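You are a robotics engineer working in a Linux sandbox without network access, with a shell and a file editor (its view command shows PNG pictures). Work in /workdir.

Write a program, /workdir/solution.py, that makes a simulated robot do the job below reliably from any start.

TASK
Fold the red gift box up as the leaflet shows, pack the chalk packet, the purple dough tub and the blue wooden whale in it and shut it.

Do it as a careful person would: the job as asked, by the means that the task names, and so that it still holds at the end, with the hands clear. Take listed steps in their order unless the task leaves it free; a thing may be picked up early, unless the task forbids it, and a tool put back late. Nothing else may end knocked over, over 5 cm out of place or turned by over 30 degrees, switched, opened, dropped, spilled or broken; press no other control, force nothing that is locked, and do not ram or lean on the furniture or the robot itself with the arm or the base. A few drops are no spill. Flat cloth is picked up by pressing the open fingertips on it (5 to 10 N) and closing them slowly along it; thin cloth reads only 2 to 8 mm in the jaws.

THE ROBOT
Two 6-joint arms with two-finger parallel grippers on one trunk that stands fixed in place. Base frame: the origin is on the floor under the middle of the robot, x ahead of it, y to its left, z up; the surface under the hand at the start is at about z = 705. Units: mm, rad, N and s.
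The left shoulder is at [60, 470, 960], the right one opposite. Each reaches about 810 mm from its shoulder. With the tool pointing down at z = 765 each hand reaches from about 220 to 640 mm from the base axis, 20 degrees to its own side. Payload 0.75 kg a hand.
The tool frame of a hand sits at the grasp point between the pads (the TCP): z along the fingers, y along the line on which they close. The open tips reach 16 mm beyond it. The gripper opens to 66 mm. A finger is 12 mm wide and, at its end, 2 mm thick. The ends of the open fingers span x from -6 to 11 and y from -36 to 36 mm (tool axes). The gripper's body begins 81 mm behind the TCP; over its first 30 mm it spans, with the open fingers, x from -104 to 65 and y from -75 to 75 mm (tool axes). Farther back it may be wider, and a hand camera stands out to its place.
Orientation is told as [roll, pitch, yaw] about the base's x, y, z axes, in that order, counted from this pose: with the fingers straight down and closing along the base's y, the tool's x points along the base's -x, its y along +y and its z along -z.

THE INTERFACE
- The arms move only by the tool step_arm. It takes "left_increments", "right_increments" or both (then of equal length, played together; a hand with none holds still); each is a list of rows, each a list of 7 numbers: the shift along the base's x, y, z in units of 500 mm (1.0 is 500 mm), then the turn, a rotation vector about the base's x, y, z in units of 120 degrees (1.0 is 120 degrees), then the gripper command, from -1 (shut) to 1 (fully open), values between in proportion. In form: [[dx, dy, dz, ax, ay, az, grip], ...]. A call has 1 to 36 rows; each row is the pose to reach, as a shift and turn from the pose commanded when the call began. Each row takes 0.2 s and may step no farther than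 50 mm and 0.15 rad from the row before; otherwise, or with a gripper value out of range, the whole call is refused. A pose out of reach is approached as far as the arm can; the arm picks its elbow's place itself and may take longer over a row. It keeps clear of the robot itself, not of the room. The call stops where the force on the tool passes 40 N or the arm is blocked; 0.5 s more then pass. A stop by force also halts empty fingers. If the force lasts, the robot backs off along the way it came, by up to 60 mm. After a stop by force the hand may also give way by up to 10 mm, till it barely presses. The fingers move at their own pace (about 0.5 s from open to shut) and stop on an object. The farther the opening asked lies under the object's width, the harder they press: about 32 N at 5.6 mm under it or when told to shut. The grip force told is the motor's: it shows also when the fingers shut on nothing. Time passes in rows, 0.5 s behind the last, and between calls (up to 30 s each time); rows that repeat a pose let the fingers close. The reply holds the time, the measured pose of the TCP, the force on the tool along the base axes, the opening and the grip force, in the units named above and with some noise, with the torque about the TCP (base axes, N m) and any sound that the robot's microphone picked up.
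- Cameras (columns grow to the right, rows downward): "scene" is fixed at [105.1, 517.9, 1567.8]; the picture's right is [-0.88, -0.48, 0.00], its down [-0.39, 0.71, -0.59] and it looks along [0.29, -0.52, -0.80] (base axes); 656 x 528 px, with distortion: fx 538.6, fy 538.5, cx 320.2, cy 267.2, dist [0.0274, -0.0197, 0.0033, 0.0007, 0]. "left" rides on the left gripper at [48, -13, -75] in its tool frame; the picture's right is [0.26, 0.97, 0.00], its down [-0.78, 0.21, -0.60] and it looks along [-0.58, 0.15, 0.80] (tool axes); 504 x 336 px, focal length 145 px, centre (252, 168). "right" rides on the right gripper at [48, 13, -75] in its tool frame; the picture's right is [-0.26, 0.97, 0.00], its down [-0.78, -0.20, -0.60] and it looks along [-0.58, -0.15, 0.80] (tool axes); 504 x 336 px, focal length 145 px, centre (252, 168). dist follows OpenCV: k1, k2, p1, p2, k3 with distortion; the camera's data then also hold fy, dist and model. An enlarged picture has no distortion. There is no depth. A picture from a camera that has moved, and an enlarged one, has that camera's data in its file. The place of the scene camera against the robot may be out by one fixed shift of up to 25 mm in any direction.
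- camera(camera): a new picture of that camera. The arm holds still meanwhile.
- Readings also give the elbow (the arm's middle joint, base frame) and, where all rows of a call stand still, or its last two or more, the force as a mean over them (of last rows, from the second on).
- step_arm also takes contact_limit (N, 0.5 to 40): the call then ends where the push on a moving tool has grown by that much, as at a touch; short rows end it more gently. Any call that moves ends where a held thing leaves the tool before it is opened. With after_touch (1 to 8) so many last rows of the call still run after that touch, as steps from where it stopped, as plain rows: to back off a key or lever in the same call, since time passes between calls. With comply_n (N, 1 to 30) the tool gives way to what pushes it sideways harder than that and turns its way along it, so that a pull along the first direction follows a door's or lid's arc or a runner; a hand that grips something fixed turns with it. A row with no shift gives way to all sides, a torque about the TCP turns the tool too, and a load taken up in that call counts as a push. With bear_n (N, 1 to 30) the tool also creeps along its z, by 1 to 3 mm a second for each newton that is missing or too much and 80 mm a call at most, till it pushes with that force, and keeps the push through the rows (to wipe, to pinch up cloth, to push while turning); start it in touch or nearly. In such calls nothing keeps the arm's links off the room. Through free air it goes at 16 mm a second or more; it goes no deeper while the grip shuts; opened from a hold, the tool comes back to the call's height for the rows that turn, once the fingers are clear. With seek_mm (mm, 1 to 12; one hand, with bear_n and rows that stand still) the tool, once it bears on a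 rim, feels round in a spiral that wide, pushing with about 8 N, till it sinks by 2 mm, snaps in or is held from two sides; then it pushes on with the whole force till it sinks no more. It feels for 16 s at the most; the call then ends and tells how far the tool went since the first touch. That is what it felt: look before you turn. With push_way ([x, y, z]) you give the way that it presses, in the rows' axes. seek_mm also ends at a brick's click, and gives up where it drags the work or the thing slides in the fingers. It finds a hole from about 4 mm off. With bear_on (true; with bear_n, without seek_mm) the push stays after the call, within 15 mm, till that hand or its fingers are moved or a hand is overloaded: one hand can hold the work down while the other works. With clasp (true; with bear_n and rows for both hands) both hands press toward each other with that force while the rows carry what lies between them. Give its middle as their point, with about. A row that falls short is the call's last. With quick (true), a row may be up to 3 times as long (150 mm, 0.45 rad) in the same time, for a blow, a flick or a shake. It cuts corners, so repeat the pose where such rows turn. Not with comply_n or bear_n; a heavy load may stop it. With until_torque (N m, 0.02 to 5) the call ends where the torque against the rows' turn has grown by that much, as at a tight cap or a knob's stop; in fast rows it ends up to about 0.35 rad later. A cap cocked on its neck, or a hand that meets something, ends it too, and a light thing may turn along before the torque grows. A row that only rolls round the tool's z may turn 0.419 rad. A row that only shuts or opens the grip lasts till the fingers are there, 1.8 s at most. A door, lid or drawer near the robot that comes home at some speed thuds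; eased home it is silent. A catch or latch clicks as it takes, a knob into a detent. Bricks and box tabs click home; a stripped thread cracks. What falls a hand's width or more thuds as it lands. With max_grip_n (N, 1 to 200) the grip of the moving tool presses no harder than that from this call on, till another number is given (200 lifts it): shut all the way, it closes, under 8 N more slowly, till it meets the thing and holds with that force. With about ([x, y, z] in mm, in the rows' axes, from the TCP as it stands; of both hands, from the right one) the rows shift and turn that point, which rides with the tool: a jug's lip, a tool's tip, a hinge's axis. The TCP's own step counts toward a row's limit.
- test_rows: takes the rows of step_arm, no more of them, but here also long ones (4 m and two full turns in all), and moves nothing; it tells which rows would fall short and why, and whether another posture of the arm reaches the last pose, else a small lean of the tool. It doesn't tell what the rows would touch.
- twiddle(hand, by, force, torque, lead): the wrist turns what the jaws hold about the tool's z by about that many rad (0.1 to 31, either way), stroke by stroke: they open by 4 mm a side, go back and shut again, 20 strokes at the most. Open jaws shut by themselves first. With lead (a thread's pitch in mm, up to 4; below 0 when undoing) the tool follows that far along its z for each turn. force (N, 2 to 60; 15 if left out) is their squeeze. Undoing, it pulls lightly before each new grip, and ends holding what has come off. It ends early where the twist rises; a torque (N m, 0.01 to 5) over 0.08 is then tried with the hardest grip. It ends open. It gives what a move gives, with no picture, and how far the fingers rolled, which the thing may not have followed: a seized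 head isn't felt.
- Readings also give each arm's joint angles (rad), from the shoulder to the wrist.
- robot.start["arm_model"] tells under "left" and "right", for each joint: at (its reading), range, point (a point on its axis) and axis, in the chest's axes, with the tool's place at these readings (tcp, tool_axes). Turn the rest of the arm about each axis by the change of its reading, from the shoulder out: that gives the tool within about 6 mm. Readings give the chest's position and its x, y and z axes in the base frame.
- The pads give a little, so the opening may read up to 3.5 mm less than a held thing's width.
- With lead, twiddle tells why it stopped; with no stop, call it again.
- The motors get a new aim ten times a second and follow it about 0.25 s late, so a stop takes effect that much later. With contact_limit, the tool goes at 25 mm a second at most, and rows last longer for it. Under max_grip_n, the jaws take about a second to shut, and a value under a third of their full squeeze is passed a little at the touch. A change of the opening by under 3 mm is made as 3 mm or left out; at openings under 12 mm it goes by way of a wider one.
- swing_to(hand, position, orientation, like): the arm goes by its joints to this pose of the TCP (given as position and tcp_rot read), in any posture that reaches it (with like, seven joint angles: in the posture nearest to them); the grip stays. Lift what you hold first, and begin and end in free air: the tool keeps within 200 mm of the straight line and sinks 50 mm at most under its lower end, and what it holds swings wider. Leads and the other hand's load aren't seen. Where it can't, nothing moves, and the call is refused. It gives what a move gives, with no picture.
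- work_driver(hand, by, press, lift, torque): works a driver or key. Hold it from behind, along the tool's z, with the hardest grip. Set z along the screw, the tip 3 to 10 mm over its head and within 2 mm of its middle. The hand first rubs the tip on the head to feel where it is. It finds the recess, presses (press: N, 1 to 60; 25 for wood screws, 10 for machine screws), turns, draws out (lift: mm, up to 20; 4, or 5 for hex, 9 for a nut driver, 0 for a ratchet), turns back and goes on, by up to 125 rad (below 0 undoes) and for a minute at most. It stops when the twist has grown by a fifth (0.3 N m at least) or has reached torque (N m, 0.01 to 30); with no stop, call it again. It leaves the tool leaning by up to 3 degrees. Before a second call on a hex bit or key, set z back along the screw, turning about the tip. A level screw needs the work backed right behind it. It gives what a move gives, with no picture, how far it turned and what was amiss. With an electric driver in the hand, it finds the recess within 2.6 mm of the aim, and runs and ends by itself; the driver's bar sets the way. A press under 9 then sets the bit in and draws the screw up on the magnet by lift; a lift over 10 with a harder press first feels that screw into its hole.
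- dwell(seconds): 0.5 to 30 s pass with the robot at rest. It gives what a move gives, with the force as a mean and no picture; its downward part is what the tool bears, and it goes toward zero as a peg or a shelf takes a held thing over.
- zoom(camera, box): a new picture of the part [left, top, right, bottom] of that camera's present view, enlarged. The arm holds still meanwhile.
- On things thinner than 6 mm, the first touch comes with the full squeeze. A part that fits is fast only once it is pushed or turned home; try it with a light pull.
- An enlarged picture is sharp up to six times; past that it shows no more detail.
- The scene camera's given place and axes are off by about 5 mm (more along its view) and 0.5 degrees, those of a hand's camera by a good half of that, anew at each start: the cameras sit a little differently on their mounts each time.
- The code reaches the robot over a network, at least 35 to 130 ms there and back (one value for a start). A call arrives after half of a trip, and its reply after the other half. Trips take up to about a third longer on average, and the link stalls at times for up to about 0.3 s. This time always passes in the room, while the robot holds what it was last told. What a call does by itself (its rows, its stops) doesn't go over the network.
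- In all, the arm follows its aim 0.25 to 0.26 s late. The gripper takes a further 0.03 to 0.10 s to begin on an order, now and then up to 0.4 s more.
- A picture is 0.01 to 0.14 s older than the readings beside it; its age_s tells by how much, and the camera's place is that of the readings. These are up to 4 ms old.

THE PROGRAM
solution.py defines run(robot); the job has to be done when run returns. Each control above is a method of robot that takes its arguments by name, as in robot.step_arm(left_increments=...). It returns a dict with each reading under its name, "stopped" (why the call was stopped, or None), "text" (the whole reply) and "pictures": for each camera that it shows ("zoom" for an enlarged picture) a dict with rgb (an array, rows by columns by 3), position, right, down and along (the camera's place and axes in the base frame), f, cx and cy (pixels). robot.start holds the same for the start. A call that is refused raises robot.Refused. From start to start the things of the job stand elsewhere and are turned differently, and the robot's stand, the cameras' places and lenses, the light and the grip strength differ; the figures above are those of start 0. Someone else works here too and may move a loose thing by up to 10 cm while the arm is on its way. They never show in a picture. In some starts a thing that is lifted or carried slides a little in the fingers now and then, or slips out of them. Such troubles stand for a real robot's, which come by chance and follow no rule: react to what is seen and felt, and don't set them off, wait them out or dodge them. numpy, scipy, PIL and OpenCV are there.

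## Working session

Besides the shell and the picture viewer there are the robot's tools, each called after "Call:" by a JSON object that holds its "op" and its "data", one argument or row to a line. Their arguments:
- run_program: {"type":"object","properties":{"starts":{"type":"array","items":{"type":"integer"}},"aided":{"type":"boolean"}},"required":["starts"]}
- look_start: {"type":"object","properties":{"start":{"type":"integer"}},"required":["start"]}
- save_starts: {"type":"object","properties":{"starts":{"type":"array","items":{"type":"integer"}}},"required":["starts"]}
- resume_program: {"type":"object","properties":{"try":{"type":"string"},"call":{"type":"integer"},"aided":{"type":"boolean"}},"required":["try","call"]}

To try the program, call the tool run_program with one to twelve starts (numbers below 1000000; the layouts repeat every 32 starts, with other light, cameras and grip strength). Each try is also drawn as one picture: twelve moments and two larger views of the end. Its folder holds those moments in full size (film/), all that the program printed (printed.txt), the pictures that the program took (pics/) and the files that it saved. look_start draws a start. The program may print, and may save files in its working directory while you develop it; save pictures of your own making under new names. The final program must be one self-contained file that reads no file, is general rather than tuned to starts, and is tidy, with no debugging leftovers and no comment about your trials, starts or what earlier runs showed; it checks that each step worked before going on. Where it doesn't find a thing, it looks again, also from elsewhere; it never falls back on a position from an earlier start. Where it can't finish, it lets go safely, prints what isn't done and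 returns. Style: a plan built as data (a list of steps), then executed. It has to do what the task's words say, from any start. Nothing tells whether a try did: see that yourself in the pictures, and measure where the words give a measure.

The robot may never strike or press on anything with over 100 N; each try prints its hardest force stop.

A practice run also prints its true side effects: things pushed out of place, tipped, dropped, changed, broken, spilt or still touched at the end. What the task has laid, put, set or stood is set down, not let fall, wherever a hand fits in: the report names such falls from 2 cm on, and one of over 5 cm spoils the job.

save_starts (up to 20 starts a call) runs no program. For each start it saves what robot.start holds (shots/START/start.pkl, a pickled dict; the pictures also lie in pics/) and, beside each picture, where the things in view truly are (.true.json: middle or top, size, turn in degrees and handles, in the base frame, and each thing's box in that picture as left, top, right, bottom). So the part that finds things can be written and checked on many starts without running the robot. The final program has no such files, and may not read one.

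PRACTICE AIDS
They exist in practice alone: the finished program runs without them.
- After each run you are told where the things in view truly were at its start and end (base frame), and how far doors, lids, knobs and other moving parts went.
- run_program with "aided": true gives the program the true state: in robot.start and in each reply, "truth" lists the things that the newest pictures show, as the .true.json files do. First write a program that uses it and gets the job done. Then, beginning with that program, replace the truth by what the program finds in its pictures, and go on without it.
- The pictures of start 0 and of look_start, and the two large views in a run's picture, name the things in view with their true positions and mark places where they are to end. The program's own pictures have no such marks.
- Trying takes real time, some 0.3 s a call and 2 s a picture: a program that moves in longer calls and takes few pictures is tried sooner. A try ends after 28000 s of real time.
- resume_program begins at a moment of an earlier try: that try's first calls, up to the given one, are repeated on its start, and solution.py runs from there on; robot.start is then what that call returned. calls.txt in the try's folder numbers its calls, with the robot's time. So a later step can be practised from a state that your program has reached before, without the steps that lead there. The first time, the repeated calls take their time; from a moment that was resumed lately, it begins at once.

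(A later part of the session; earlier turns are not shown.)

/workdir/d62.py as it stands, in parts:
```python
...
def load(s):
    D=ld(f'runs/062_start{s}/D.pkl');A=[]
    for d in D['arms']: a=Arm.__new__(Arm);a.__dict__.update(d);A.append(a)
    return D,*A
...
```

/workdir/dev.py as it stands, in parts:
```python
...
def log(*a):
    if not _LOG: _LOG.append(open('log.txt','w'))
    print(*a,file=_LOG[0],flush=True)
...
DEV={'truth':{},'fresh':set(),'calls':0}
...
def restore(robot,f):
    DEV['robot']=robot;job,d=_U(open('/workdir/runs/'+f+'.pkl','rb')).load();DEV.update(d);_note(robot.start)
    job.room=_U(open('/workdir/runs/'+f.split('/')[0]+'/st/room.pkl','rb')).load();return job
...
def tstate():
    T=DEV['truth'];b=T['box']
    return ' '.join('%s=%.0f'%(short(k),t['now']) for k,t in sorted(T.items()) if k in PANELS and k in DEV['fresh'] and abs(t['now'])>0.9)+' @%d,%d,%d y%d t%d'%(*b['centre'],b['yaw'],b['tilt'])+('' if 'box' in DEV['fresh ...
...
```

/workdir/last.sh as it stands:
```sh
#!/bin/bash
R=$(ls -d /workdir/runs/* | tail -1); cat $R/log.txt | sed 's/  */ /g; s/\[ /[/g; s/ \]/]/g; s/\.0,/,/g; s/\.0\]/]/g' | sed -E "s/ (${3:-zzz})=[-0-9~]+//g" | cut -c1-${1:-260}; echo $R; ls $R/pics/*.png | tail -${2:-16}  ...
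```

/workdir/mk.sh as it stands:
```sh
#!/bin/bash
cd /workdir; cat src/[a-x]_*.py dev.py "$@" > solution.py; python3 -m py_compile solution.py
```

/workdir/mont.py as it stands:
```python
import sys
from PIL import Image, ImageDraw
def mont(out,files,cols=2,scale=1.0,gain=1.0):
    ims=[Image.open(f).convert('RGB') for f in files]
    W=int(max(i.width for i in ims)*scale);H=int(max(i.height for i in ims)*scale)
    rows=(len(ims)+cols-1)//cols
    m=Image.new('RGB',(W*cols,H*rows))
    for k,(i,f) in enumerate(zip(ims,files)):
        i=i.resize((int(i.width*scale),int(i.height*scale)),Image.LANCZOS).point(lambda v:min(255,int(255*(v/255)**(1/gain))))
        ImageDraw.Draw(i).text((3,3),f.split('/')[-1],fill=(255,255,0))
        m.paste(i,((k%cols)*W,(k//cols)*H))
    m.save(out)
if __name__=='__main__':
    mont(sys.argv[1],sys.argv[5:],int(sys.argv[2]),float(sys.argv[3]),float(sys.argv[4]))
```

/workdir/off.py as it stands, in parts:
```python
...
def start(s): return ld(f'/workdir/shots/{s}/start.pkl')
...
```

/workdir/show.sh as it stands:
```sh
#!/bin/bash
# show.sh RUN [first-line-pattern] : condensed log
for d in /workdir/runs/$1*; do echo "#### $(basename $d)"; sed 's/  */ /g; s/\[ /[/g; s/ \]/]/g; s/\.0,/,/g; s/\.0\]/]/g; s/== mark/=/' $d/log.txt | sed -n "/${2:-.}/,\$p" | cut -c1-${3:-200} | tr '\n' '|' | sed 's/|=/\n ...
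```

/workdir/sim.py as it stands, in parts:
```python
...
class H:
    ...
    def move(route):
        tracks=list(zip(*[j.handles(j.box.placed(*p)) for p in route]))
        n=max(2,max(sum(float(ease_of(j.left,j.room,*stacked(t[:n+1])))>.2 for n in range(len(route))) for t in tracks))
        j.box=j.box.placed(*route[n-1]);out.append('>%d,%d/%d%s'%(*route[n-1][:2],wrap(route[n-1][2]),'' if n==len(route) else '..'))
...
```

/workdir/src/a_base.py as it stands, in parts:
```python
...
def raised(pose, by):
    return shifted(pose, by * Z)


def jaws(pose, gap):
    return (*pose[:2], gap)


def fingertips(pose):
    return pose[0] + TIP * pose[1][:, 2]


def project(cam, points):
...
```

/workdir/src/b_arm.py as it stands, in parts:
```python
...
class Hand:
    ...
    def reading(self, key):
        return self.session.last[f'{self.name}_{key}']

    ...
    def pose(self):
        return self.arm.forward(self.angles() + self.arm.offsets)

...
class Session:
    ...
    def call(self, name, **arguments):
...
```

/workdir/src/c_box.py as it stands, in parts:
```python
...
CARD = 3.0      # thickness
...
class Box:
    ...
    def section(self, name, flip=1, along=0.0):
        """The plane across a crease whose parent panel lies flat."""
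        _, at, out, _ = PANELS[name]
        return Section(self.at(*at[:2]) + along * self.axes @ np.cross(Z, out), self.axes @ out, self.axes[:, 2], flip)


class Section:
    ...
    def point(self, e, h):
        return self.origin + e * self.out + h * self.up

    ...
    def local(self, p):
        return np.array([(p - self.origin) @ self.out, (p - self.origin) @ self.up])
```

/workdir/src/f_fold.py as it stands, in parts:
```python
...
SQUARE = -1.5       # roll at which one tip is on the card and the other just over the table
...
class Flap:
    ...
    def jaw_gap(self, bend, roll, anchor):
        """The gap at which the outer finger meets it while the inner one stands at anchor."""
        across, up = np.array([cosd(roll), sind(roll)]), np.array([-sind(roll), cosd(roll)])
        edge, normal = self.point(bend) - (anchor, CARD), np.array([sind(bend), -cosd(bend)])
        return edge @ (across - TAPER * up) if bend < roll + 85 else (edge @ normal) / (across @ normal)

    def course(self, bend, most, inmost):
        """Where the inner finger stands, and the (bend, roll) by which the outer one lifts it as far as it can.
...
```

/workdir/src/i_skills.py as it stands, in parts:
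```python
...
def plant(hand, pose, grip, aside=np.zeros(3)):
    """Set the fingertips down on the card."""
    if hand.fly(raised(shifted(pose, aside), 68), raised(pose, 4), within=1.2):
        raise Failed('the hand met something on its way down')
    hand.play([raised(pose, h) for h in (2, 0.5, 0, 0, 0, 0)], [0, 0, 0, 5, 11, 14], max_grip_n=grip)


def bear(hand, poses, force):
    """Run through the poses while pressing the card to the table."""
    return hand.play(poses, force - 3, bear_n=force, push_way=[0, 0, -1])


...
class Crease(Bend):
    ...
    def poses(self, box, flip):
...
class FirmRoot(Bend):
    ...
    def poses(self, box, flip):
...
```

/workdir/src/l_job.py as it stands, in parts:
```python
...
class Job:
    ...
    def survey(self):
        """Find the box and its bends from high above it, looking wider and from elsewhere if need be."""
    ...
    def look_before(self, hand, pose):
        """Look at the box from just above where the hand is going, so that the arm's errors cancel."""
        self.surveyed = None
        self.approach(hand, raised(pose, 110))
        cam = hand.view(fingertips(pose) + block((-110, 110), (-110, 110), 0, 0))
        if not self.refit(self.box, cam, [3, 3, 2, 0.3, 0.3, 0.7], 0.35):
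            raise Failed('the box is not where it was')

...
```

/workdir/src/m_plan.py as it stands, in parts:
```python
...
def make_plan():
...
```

```bash
cd /workdir; ./show.sh 063
```

```text
#### 063_start10
 S 34 0.82 323,358/-158 [9 3 0] 
= 67 0 fold the right side t97| move [323. 358. -158.] [383. 378. -158.] 4| l 70 0.52 324,356/-158 [10 2 0] | S 78 0.89 374,377/-160 [9 4 0] | try 1 ease 0.4 0.0 48.0| l 81 0.78 375,374/-161 [10 2 -1] | call 82 step_arm row 6 passed its limit at 47 N | MISHAP 82 the hand met something on its way down| S 87 0.88 374,376/-160 [9 4 0] | try 1 ease 0.5 0.0 48.0| l 90 0.78 375,375/-161 [10 2 -1] | call 91 step_arm row 6 passed its limit at 47 N | MISHAP 91 the hand met something on its way down| S 96 0.86 374,376/-160 [9 4 0] | try 1 ease 0.4 0.0 48.0| l 99 0.76 375,374/-161 [10 1 -1] | call 100 step_arm row 6 passed its limit at 48 N | MISHAP 100 the hand met something on its way down| S 105 0.87 374,376/-160 [9 3 0] | try 1 ease 0.4 0.0 48.0| l 108 0.76 375,374/-161 [10 1 -1] | call 109 step_arm row 6 passed its limit at 58 N | MISHAP 109 the hand met something on its way down| S 114 0.86 374,377/-160 [9 4 0] | try 1 ease 0.4 0.0 48.0| l 117 0.78 375,374/-161 [10 2 -1] | call 118 step_arm row 6 passed its limit at 47 N |FAILED the hand met something on its way down| @365,373,707 y-161 t0|
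#### 063_start29
 S 38 0.90 506,297/-6 [2 -10 0] 
= 59 0 fold the right side t86| move [506. 297. -7.] [426. 297. -7.] 5| l 62 0.49 506,298/-6 [3 -8 0] | S 72 0.87 438,295/-7 [3 -9 -1] | try 1 ease 1.1 0.0 48.0| l 75 0.85 438,296/-8 [2 -8 0] | S 86 0.88 444,297/-7 [2 -9 -1] rs=8/7 | try 1 ease 1.0 8.0 56.0| l 89 0.40 444,297/-7 [2 -9 0] | S 100 0.87 443,297/-6 [3 -9 -1] rs=19/17 | try 1 ease 0.9 19.0 82.0| l 103 0.54 443,297/-7 [3 -9 0] | S 112 0.88 441,298/-6 [2 -9 -1] rs=19/34 | try 1 ease 0.9 19.0 82.0| l 115 0.86 438,298/-6 [-1 -8 0] rs=20/34 | S 123 0.87 440,299/-7 [3 -9 -1] rs=48/48 | try 1 ease 1.1 48.0 160.0| l 126 0.94 439,299/-7 [2 -9 0] | S 138 0.84 437,300/-7 [3 -9 -1] rs=92/88 rfe=0/-13 rbe=0/-13 
= 138 1 fold the left side t275| try 1 ease 2.1 0.0 48.0| l 141 0.89 439,300/-7 [5 -9 0] rfe=0/-13 rbe=0/-13 | S 149 0.82 437,300/-7 [2 -8 -1] rfe=0/-13 rbe=0/-13 ls=13/10 | try 1 ease 1.6 13.0 73.0| l 152 0.85 439,300/-7 [4 -9 0] rfe=0/-13 rbe=0/-13 | call 158 step_arm row 3 the held thing left the tool; C=M | S 163 0.83 444,300/-6 [2 -9 -1] rfe=0/-13 rbe=0/-13 ls=31/30 | try 1 ease 0.9 31.0 160.0| l 166 0.90 446,300/-6 [4 -9 0] rfe=0/-13 rbe=0/-13 | S 178 0.81 452,300/-6 [3 -9 -1] rfe=0/-13 rbe=0/-13 ls=87/84 
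= 178 2 fold the right front ear t384| try -1 ease 1.4| l 181 0.50 453,299/-6 [3 -10 0] rfe=0/-13 rbe=0/-13 | S 193 0.82 459,311/-4 [3 -9 -1] rs=75/75 rfe=79/73 rbe=0/-13 
= 193 3 fold the left front ear t409| try -1 ease 2.4| l 196 0.89 459,312/-4 [3 -8 -1] rfe=79/73 rbe=0/-13 | call 199 step_arm row 28 the held thing left the tool; C=M | S 208 0.89 451,322/-7 [3 -9 -1] rfe=71/72 rbe=0/-13 ls=78/75 lfe=69/71 
= 208 4 fold the right back ear t435| try 1 ease 1.8| l 211 0.50 452,322/-8 [3 -9 0] rbe=0/-13 | S 224 0.85 457,317/-8 [3 -9 -1] rs=73/72 rbe=76/77 
= 224 5 fold the left back ear t460| try 1 ease 2.4| l 227 0.50 458,316/-8 [4 -10 1] | S 238 0.84 447,310/-5 [3 -9 -1] rfe=72/72 rbe=75/77 ls=79/76 lbe=78/79 
= 238 6 fold the wall top t485| try -1 ease 1.9 0.0 45.0| l 241 0.94 447,312/-5 [2 -7 0] | S 250 0.83 448,309/-5 [3 -9 0] wt=-7/? iw=7/? | try -1 ease 1.9 0.0 45.0| l 253 0.92 448,312/-5 [3 -7 -1] wt=-4/2 iw=7/-1 | S 264 0.83 446,310/-6 [3 -9 0] wt=-4/? iw=14/? | try -1 ease 1.9 11.0 68.0| l 267 0.93 446,312/-5 [3 -7 -1] wt=-0/9 iw=17/3 | S 277 0.82 447,310/-6 [3 -9 0] wt=7/? iw=40/? 
= 277 7 fold the wall top t561| try -1 ease 2.0| l 280 0.86 446,311/-6 [3 -8 0] wt=-2/15 iw=32/8 | S 290 0.83 447,312/-6 [3 -10 0] wt=53/? rs=78/73 
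= 290 8 fold the front wall t588| try -1 ease 2.3 1.0 43.0| l 293 0.87 447,313/-6 [3 -8 0] wt=52/64 iw=29/11 rs=78/73 | S 302 0.84 446,311/-6 [3 -9 0] fw=15/? wt=52/? iw=28/11 | try -1 ease 2.0 16.0 70.0| l 306 0.87 446,313/-5 [3 -8 0] fw=12/14 wt=50/64 iw=32/11 | S 317 0.83 446,312/-5 [3 -10 0] fw=30/? wt=51/? iw=31/11 | try -1 ease 2.0 31.0 92.0| l 321 0.17 REJECT 446,312/-5 [3 -9 0] fw=30/29 wt=51/64 iw=31/11 | MISHAP 321 the box is not where it was| S 326 0.83 446,312/-5 [3 -9 0] fw=29/? wt=52/? iw=31/11 | try -1 ease 2.0 30.0 92.0| l 330 0.24 REJECT 446,312/-5 [3 -9 0] fw=29/29 wt=52/64 iw=31/11 | MISHAP 330 the box is not where it was| S 335 0.83 446,312/-5 [3 -10 0] fw=31/? wt=51/? iw=29/11 | try -1 ease 1.7 32.0 92.0| l 339 0.11 REJECT 446,312/-5 [3 -10 0] fw=31/29 wt=51/64 iw=29/11 | MISHAP 339 the box is not where it was| S 344 0.82 446,312/-5 [3 -10 0] fw=33/? wt=45/? iw=30/11 | try -1 ease 1.2 34.0 92.0| l 348 0.51 447,316/-5 [4 -6 -1] fw=29/29 wt=48/64 iw=28/11 | S 358 0.76 445,310/-5 [3 -10 1] fw=47/? wt=70/56 iw=19/10 
= 358 9 fold the right side t682| try 1 ease 1.6 77.0 97.0| l 362 0.33 REJECT 445,310/-5 [3 -10 0] wt=70/56 iw=19/10 | MISHAP 362 the box is not where it was| S 367 0.80 445,310/-5 [3 -9 1] wt=72/56 iw=16/10 
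= 367 10 fold the left side t692| try -1 ease 2.9 77.0 97.0| l 371 0.71 446,311/-5 [3 -8 0] wt=72/56 iw=16/10 | S 382 0.70 449,309/-5 [2 -10 1] wt=65/56 iw=12/10 rfe=73/75 ls=87/83 lfe=80/80 lbe=76/78 
= 382 11 roll the front wall over the ears t714| try -1 ease 1.0| l 386 0.71 451,314/-5 [5 -5 1] fw=40/46 wt=60/56 iw=12/10 rfe=67/75 | call 398 step_arm row 4 the held thing left the tool; C=M | call 400 step_arm row 3 the held thing left the tool; C=M | call 408 step_arm None ['heard: click, click']| S 414 0.79 455,338/-5 [2 -9 0] 
= 414 12 click the tabs of the front wall home t760
= 414 13 fold the right lid wing t760| try -1 ease 0.9 0.0 57.0| l 417 0.78 458,340/-5 [6 -7 1] | S 427 0.80 456,337/-5 [3 -8 0] wt=75/81 iw=101/98 rlw=2/1 | try -1 ease 1.0 2.0 59.0| l 430 0.77 460,339/-5 [6 -7 1] wt=75/? iw=101/? rfe=89/90 lfe=89/? | S 440 0.81 458,337/-5 [2 -9 -2] wt=22/81 iw=112/98 rfe=80/? rlw=4/0 lfe=79/? | try -1 ease 1.0 4.0 61.0| l 443 0.77 461,339/-5 [5 -7 1] iw=112/? rfe=80/90 | S 454 0.80 459,338/-5 [3 -9 0] wt=25/82 iw=130/98 rlw=6/4 | try -1 ease 1.1 6.0 63.0| l 457 0.77 463,339/-5 [6 -7 1] wt=25/? iw=130/? rfe=80/90 | S 468 0.80 463,338/-6 [3 -9 0] wt=26/82 iw=140/98 rlw=7/4 | try -1 ease 1.2 7.0 64.0| l 471 0.74 467,340/-5 [6 -7 1] wt=26/? iw=140/? rfe=81/90 | S 482 0.82 465,338/-6 [2 -9 -1] wt=27/82 iw=142/98 rlw=7/4 | try -1 ease 1.2 7.0 64.0| l 485 0.74 469,339/-6 [6 -8 1] wt=27/? iw=142/? rfe=81/90 | S 496 0.81 471,339/-6 [2 -9 -1] wt=27/82 iw=145/98 rlw=8/5 | try -1 ease 1.1 8.0 65.0| l 499 0.72 474,341/-6 [6 -7 1] wt=27/? iw=145/? rfe=81/90 | call 503 step_arm row 31 the held thing left the tool; C=M | S 509 0.81 470,338/-6 [3 -9 0] wt=27/82 iw=149/98 rlw=24/22 |FAILED it has not worked in several tries|fw=90 iw=98 lbe=78 ls=89 rbe=76 rlw=22 rs=90 wt=82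 @467,348,707 y-6 t0|
```

```bash
cd /workdir && sed -n '80,84p' runs/063_start10/calls.txt | cut -c1-250; ls runs/063_start10/film; ls runs/063_start10/pics | tail -12 | tr '\n' ' '; cat > r.py <<'E'
def run(robot):
    j=restore(robot,'063_start29/st/414');h=j.left;j.session.last=robot.start if 0 else j.session.last
    st=make_plan()[13];flip=-1
    def tips(sec):
        p,r=h.pose();t=fingertips((p,r));y=r[:,1]*sec.flip*h.gap/2;return sec.local(t-y),sec.local(t+y)
    j.look_before(h,st.poses(j.box,flip)[0]);sec=j.box.section(st.panel,flip);P=st.poses(j.box,flip);a=st.course(j.box)[0]
    plant(h,P[0],11,14*sec.out);log(*tips(sec))
    for r in(-7,-5,-3,-1.5,0,2,4,0,-3,-6):
        bear(h,[sec.pose(a,1.5+min(0,r+2.6)*-1.15,r,66)]*5,15);A,B=tips(sec);log(r,A,B,'%.1f'%math.degrees(math.atan2(*(B-A)[::-1])),np.round(h.reading('ft_force')))
    h.move(raised(P[0],20));plant(h,P[0],11,14*sec.out)
    z=lambda:j.session.call('zoom',camera='scene',box=[int(v) for v in np.r_[project(SC,sec.point(10,10))-(35,25),project(SC,sec.point(10,10))+(35,25)]])
    for k in(7,9,11,14,18,len(P)):
        bear(h,P[globals().get('K',0):k],21);globals()['K']=k;z();log(k,*tips(sec),h.gap,h.squeeze,tstate()[-40:])
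SC=pickle.load(open('/workdir/shots/29/start.pkl','rb'))['pictures']['scene']
E
./mk.sh r.py
```

```text
80 115.5 s dwell
81 115.6 s zoom
82 117.8 s step_arm
83 119.0 s step_arm
84 119.9 s step_arm
00_0s.png
01_13s.png
02_32s.png
03_43s.png
04_55s.png
05_70s.png
06_85s.png
07_97s.png
08_111s.png
09_126s.png
10_150s.png
11_163s.png
117_zoom.json 117_zoom.png 120_zoom.json 120_zoom.png 127_zoom.json 127_zoom.png 131_zoom.json 131_zoom.png 137_zoom.json 137_zoom.png 141_zoom.json 141_zoom.png 
```

Call:
{"op": "resume_program", "data": {
  "try": "063_start29",
  "call": 414,
  "aided": true
}}

```text
start 29: the program ran to its end; ended at 807 s after 34 calls; force stops 0; side effects: gift box lid is still touched; picture: runs/064_start29/film.png
truly, at the start (base frame, mm): red gift box middle [504.0, 307.0, 706.0], turned -6.0 degrees; chalk packet middle [495.0, -142.0, 720.0], turned -67.0 degrees; red gift box inside top [504.0, 309.0, 708.0], turned -6.0 degrees; purple dough tub middle [417.0, -179.0, 725.0], turned -72.0 degrees; blue wooden whale middle [333.0, -190.0, 720.0], turned -80.0 degrees; red gift box left front ear middle [376.0, 218.0, 706.0], turned to -0.0 degrees (shut 90.0, open 0.0); red gift box left side middle [387.0, 320.0, 706.0], turned to 0.0 degrees (shut 90.0, open 0.0); red gift box front wall middle [493.0, 205.0, 706.0], turned to -0.0 degrees (shut 90.0, open 0.0); red gift box wall top middle [490.0, 177.0, 706.0], turned to -0.0 degrees (shut 90.0, open 0.0); tray of presents middle [414.0, -169.0, 712.0], turned -72.0 degrees; red gift box inner wall middle [487.0, 148.0, 706.0], turned to -0.0 degrees (shut 90.0, open 0.0); red gift box left back ear middle [398.0, 421.0, 706.0], turned to 0.0 degrees (shut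 90.0, open 0.0); red gift box right front ear middle [609.0, 193.0, 706.0], turned to -0.0 degrees (shut 90.0, open 0.0); red gift box back wall middle [515.0, 409.0, 706.0], turned to -0.0 degrees (shut 90.0, open 0.0); red gift box right side middle [620.0, 295.0, 706.0], turned to 0.0 degrees (shut 90.0, open 0.0); left birch drawer middle [431.0, 194.0, 591.0], slid to 0.0 (shut 0.0, open 304.0)
truly, at the end (base frame, mm): red gift box middle [455.0, 348.0, 707.0], turned -5.0 degrees; chalk packet middle [495.0, -142.0, 720.0], turned -67.0 degrees; red gift box inside top [455.0, 349.0, 708.0], turned -5.0 degrees; purple dough tub middle [417.0, -179.0, 725.0], turned -72.0 degrees; blue wooden whale middle [333.0, -190.0, 720.0], turned -80.0 degrees; red gift box right lid wing middle [578.0, 541.0, 706.0], turned to 0.3 degrees (shut 90.0, open 0.0); red gift box lid middle [472.0, 546.0, 706.0], turned to 0.1 degrees (shut 90.0, open 0.0); red gift box lid flap middle [480.0, 638.0, 706.0], turned to 0.2 degrees (shut 90.0, open 0.0); red gift box right back ear middle [526.0, 422.0, 732.0], turned to 75.8 degrees (shut 90.0, open 0.0); red gift box back wall middle [464.0, 450.0, 707.0], turned to -0.1 degrees (shut 90.0, open 0.0); red gift box left lid wing middle [366.0, 558.0, 707.0], turned to 0.3 degrees (shut 90.0, open 0.0); red gift box left back ear middle [398.0, 432.0, 733.0], turned to 78.2 degrees (shut 90.0, open 0.0); red gift box right side middle [547.0, 340.0, 732.0], turned to 89.9 degrees (shut 90.0, open 0.0); top grey drawer middle [424.0, 636.0, 567.0], slid to 0.0 (shut 0.0, open 296.0); red gift box left side middle [364.0, 356.0, 732.0], turned to 88.8 degrees (shut 90.0, open 0.0); red gift box right front ear middle [511.0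, 269.0, 732.0], turned to 89.6 degrees (shut 90.0, open 0.0)
truly, parts that move: red gift box left front ear turns from 90 (shut) to 0 (open) degrees: -0 at the start, -9 to 129.2 on the way, 89.6 at the end; red gift box left side turns from 90 (shut) to 0 (open) degrees: 0 at the start, 0 to 140.3 on the way, 88.8 at the end; red gift box front wall turns from 90 (shut) to 0 (open) degrees: -0 at the start, -0.3 to 97.4 on the way, 89.5 at the end; red gift box wall top turns from 90 (shut) to 0 (open) degrees: -0 at the start, -0 to 121 on the way, 81.4 at the end; red gift box inner wall turns from 90 (shut) to 0 (open) degrees: -0 at the start, -1 to 104.8 on the way, 97.7 at the end; red gift box left back ear turns from 90 (shut) to 0 (open) degrees: 0 at the start, -9.2 to 142.6 on the way, 78.2 at the end; red gift box right front ear turns from 90 (shut) to 0 (open) degrees: -0 at the start, -27.8 to 133.1 on the way, 89.6 at the end; red gift box back wall turns from 90 (shut) to 0 (open) degrees: -0 at the start, -1.3 to 0.8 on the way, -0.1 at the end
```

View /workdir/runs/063_start10/film.png

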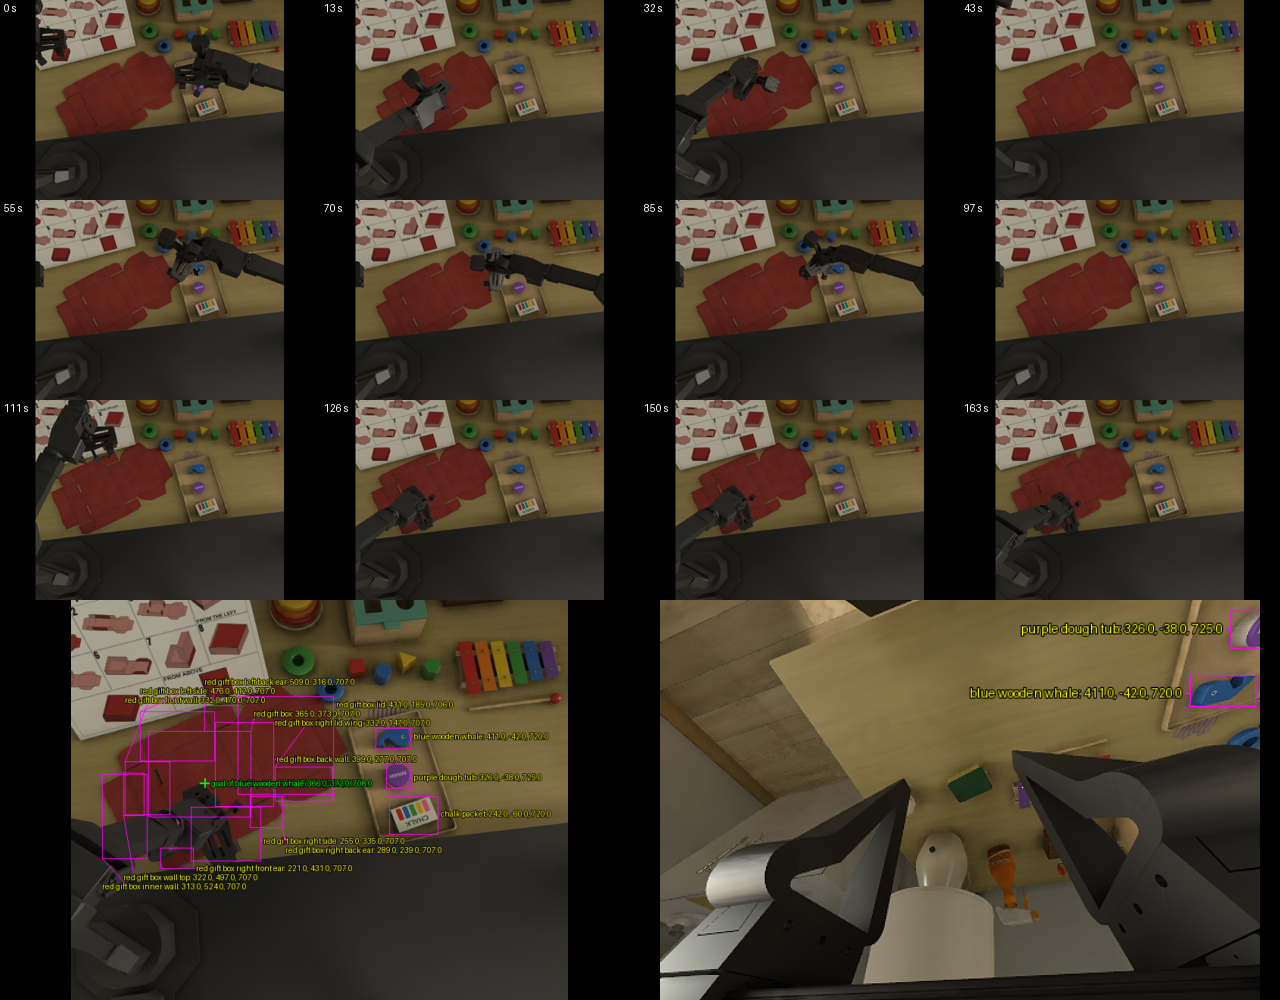

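```bash
cd /workdir && ./last.sh 200 6; python3 mont.py v/m.png 3 0.6 1.5 $(ls runs/064_start29/pics/*zoom.png | tail -6)
```

```text
 l 417 0.79 459,340/-4 [6 -7 1] 
[-16.5 4.7] [49.3 2.2]
-7 [-13.9 9.8] [49.7 2.5] -6.6 [-6. -1. 16.]
-5 [-14. 7.3] [49.8 2.3] -4.5 [-6. -1. 15.]
-3 [-14. 4.9] [49.5 2.1] -2.6 [-4. -1. 16.]
-1.5 [-14. 4.8] [51.9 3.8] -0.9 [-0. -0. 16.]
0 [-14.2 4.8] [51.7 5.8] 0.8 [0. 1. 16.]
2 [-14.1 4.8] [51.7 7.7] 2.6 [1. -1. 17.]
4 [-14.1 5.] [51.2 10.4] 4.7 [0. -0. 15.]
0 [-14.1 4.9] [51. 5.4] 0.4 [1. 1. 14.]
-3 [-13.6 5.] [51.1 2.3] -2.4 [-3. -0. 16.]
-6 [-12.9 8.1] [51.3 2.3] -5.2 [-5. -1. 17.]
7 [-15.6 4.7] [43.3 5.8] 58.9 10.5 6 rfe=90 rlw=5 rs=90 @454,347,707 y-5 t0
9 [-15.7 4.6] [42.5 9.7] 58.5 9.7 rfe=90 rlw=11 rs=90 @454,347,707 y-5 t0
11 [-15.1 4.9] [38.8 13.6] 54.6 1.6 rbe=76 rfe=90 rs=90 @454,348,707 y-5 t0
14 [-15.1 5.] [36.8 19.2] 53.8 0.4 rbe=76 rfe=90 rs=90 @454,348,707 y-5 t0
18 [-14.5 5.] [31.4 25.5] 50.3 0.3 rbe=76 rfe=90 rs=90 @454,348,707 y-5 t0
27 [-13.3 5.6] [21.4 34.5] 45.2 0.0 rbe=76 rfe=90 rs=90 @455,348,707 y-5 t0
/workdir/runs/064_start29
486_zoom 488_zoom 490_zoom 492_zoom 494_zoom 496_zoom 
```

View /workdir/v/m.png

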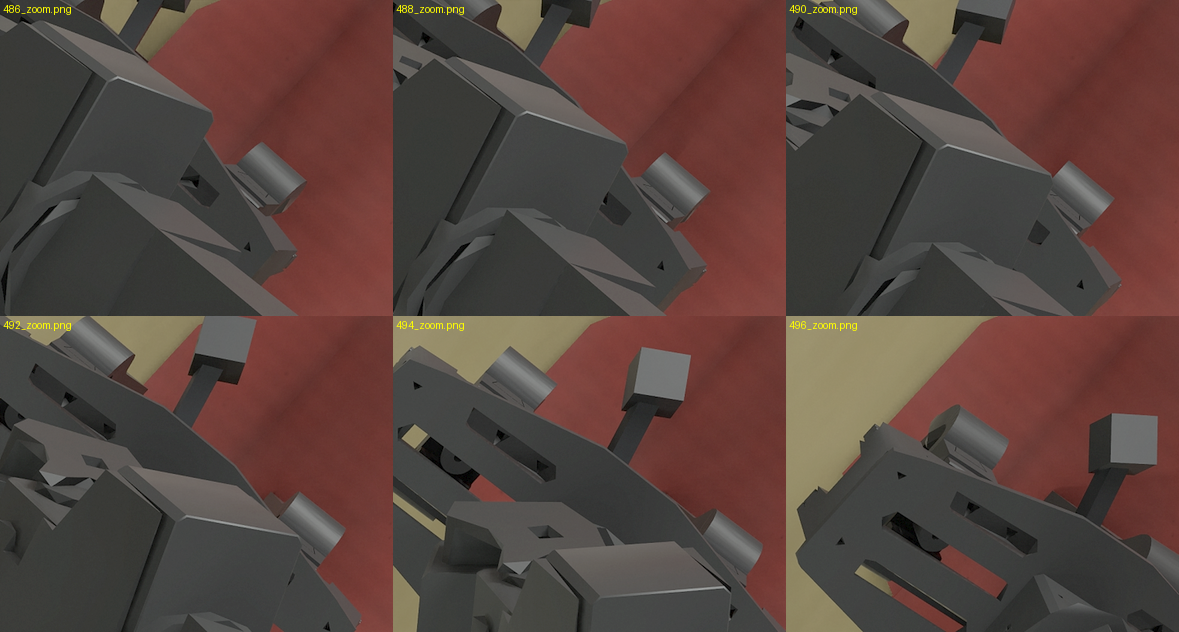

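```bash
cd /workdir && cat > r.py <<'E'
def run(robot):
    j=restore(robot,'063_start29/st/414');h=j.left
    st=make_plan()[13];flip=-1;j.doubts={}
    def tips(sec):
        p,r=h.pose();t=fingertips((p,r));y=r[:,1]*sec.flip*h.gap/2;return sec.local(t-y),sec.local(t+y)
    for r0,grip,push,under in[(-2.4,6,21,8),(-3.3,11,21,8),(-4.2,11,21,8),(-2.4,18,30,8),(-3.3,18,30,8),(-3.3,7,21,8),(-3.3,11,30,8),(-2.4,11,21,8)]:
        j.survey();j.look_before(h,st.poses(j.box,flip)[0]);sec=j.box.section(st.panel,flip);a,course=st.flap.course(0,21,-30);a+=2
        g=st.flap.jaw_gap(0,SQUARE,a)
        P=[jaws(sec.pose(a,CARD,r0,max(g,t)),t) for t in(66,66,g,g-8,g-8,g-8)]
        plant(h,P[0],grip,14*sec.out);bear(h,P,push);out=[r0,grip,push,'|',*tips(sec),h.squeeze]
        Q=[]
        for b,r in course[1:]+course[-1:]:
            g=st.flap.jaw_gap(b,r,a);Q+=[jaws(sec.pose(a,CARD,r-1,g),g-8)]
        bear(h,Q,push);j.session.call('camera',camera='left');log(*out,'|',*tips(sec),h.squeeze,DEV['truth']['right lid wing']['now'],'right lid wing' in DEV['fresh'])
        bear(h,Q[::-1],push);h.move(jaws(raised(P[0],3),66),(None,),raised(P[0],60))
E
./mk.sh r.py
```

```text
(no output)
```

Call:
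{"op": "resume_program", "data": {
  "try": "063_start29",
  "call": 414,
  "aided": true
}}

```text
start 29: the program ran to its end; ended at 935 s after 124 calls; force stops 0; side effects: none; picture: runs/065_start29/film.png
truly, at the start (base frame, mm): red gift box middle [504.0, 307.0, 706.0], turned -6.0 degrees; chalk packet middle [495.0, -142.0, 720.0], turned -67.0 degrees; red gift box inside top [504.0, 309.0, 708.0], turned -6.0 degrees; purple dough tub middle [417.0, -179.0, 725.0], turned -72.0 degrees; blue wooden whale middle [333.0, -190.0, 720.0], turned -80.0 degrees; red gift box left front ear middle [376.0, 218.0, 706.0], turned to -0.0 degrees (shut 90.0, open 0.0); red gift box left side middle [387.0, 320.0, 706.0], turned to 0.0 degrees (shut 90.0, open 0.0); red gift box front wall middle [493.0, 205.0, 706.0], turned to -0.0 degrees (shut 90.0, open 0.0); red gift box wall top middle [490.0, 177.0, 706.0], turned to -0.0 degrees (shut 90.0, open 0.0); tray of presents middle [414.0, -169.0, 712.0], turned -72.0 degrees; red gift box inner wall middle [487.0, 148.0, 706.0], turned to -0.0 degrees (shut 90.0, open 0.0); red gift box left back ear middle [398.0, 421.0, 706.0], turned to 0.0 degrees (shut 90.0, open 0.0); red gift box right front ear middle [609.0, 193.0, 706.0], turned to -0.0 degrees (shut 90.0, open 0.0); red gift box back wall middle [515.0, 409.0, 706.0], turned to -0.0 degrees (shut 90.0, open 0.0); red gift box right side middle [620.0, 295.0, 706.0], turned to 0.0 degrees (shut 90.0, open 0.0); left birch drawer middle [431.0, 194.0, 591.0], slid to 0.0 (shut 0.0, open 304.0)
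truly, at the end (base frame, mm): red gift box middle [474.0, 351.0, 707.0], turned -6.0 degrees; chalk packet middle [495.0, -142.0, 720.0], turned -67.0 degrees; red gift box inside top [474.0, 353.0, 708.0], turned -6.0 degrees; purple dough tub middle [417.0, -179.0, 725.0], turned -72.0 degrees; blue wooden whale middle [333.0, -190.0, 720.0], turned -80.0 degrees; red gift box right lid wing middle [601.0, 541.0, 707.0], turned to 2.2 degrees (shut 90.0, open 0.0); red gift box lid middle [495.0, 549.0, 706.0], turned to 0.0 degrees (shut 90.0, open 0.0); red gift box right back ear middle [546.0, 424.0, 732.0], turned to 75.8 degrees (shut 90.0, open 0.0); red gift box lid flap middle [505.0, 641.0, 707.0], turned to 0.3 degrees (shut 90.0, open 0.0); red gift box back wall middle [485.0, 453.0, 707.0], turned to -0.0 degrees (shut 90.0, open 0.0); red gift box left back ear middle [419.0, 436.0, 733.0], turned to 78.1 degrees (shut 90.0, open 0.0); red gift box right side middle [565.0, 341.0, 732.0], turned to 89.8 degrees (shut 90.0, open 0.0); red gift box left lid wing middle [389.0, 563.0, 707.0], turned to 0.6 degrees (shut 90.0, open 0.0); gift box leaflet middle [753.0, 318.0, 838.0], turned -94.0 degrees; top grey drawer middle [424.0, 636.0, 567.0], slid to 0.0 (shut 0.0, open 296.0); red gift box left side middle [382.0, 361.0, 732.0], turned to 88.8 degrees (shut 90.0, open 0.0)
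truly, parts that move: red gift box left front ear turns from 90 (shut) to 0 (open) degrees: -0 at the start, -0 to -0 on the way, -0 at the end; red gift box left side turns from 90 (shut) to 0 (open) degrees: 0 at the start, 0 to 88.8 on the way, 88.8 at the end; red gift box front wall turns from 90 (shut) to 0 (open) degrees: -0 at the start, -0 to 89.5 on the way, 89.5 at the end; red gift box wall top turns from 90 (shut) to 0 (open) degrees: -0 at the start, -0 to 81.5 on the way, 81.5 at the end; red gift box inner wall turns from 90 (shut) to 0 (open) degrees: -0 at the start, -0 to 97.7 on the way, 97.6 at the end; red gift box left back ear turns from 90 (shut) to 0 (open) degrees: 0 at the start, 0 to 78.2 on the way, 78.1 at the end; red gift box right front ear turns from 90 (shut) to 0 (open) degrees: -0 at the start, -0 to -0 on the way, -0 at the end; red gift box back wall turns from 90 (shut) to 0 (open) degrees: -0 at the start, -0.3 to -0 on the way, -0 at the end
```

```bash
cd /workdir && ./last.sh 200 1 | grep -v '^ [Sl]'
```

```text
-2.4 6 21 | [-16.1 4.4] [42. 2.1] 6.2 | [-15.9 4.4] [36. 15.3] 1.8 1.7 True
-3.3 11 21 | [-11.5 4.8] [42.6 2.6] 4.5 | [-11.4 4.8] [39.2 16.3] 0.1 1.8 True
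-4.2 11 21 | [-8.4 4.4] [44.2 1.6] 1.0 | [-8.6 4.7] [41.4 16.8] 0.1 0.5 True
-2.4 18 30 | [-14.7 4.1] [42.1 2.] 11.3 | [-14.6 4.5] [36.1 15.4] 0.1 2.9 True
-3.3 18 30 | [-10. 4.2] [42.9 1.9] 1.9 | [-9.9 4.6] [40. 15.8] 0.0 5.1 True
-3.3 7 21 | [-10.8 4.6] [42.1 2.2] 0.1 | [-11. 4.9] [37.7 15.6] 0.1 2.7 True
-3.3 11 30 | [-11.3 4.4] [42. 1.9] 3.0 | [-11. 4.3] [38.8 15.5] 0.0 5.1 True
-2.4 11 21 | [-13.4 4.6] [41.2 2.7] 6.0 | [-13.4 4.5] [37.3 15.6] 0.0 3.6 True
/workdir/runs/065_start29
587_left 
```

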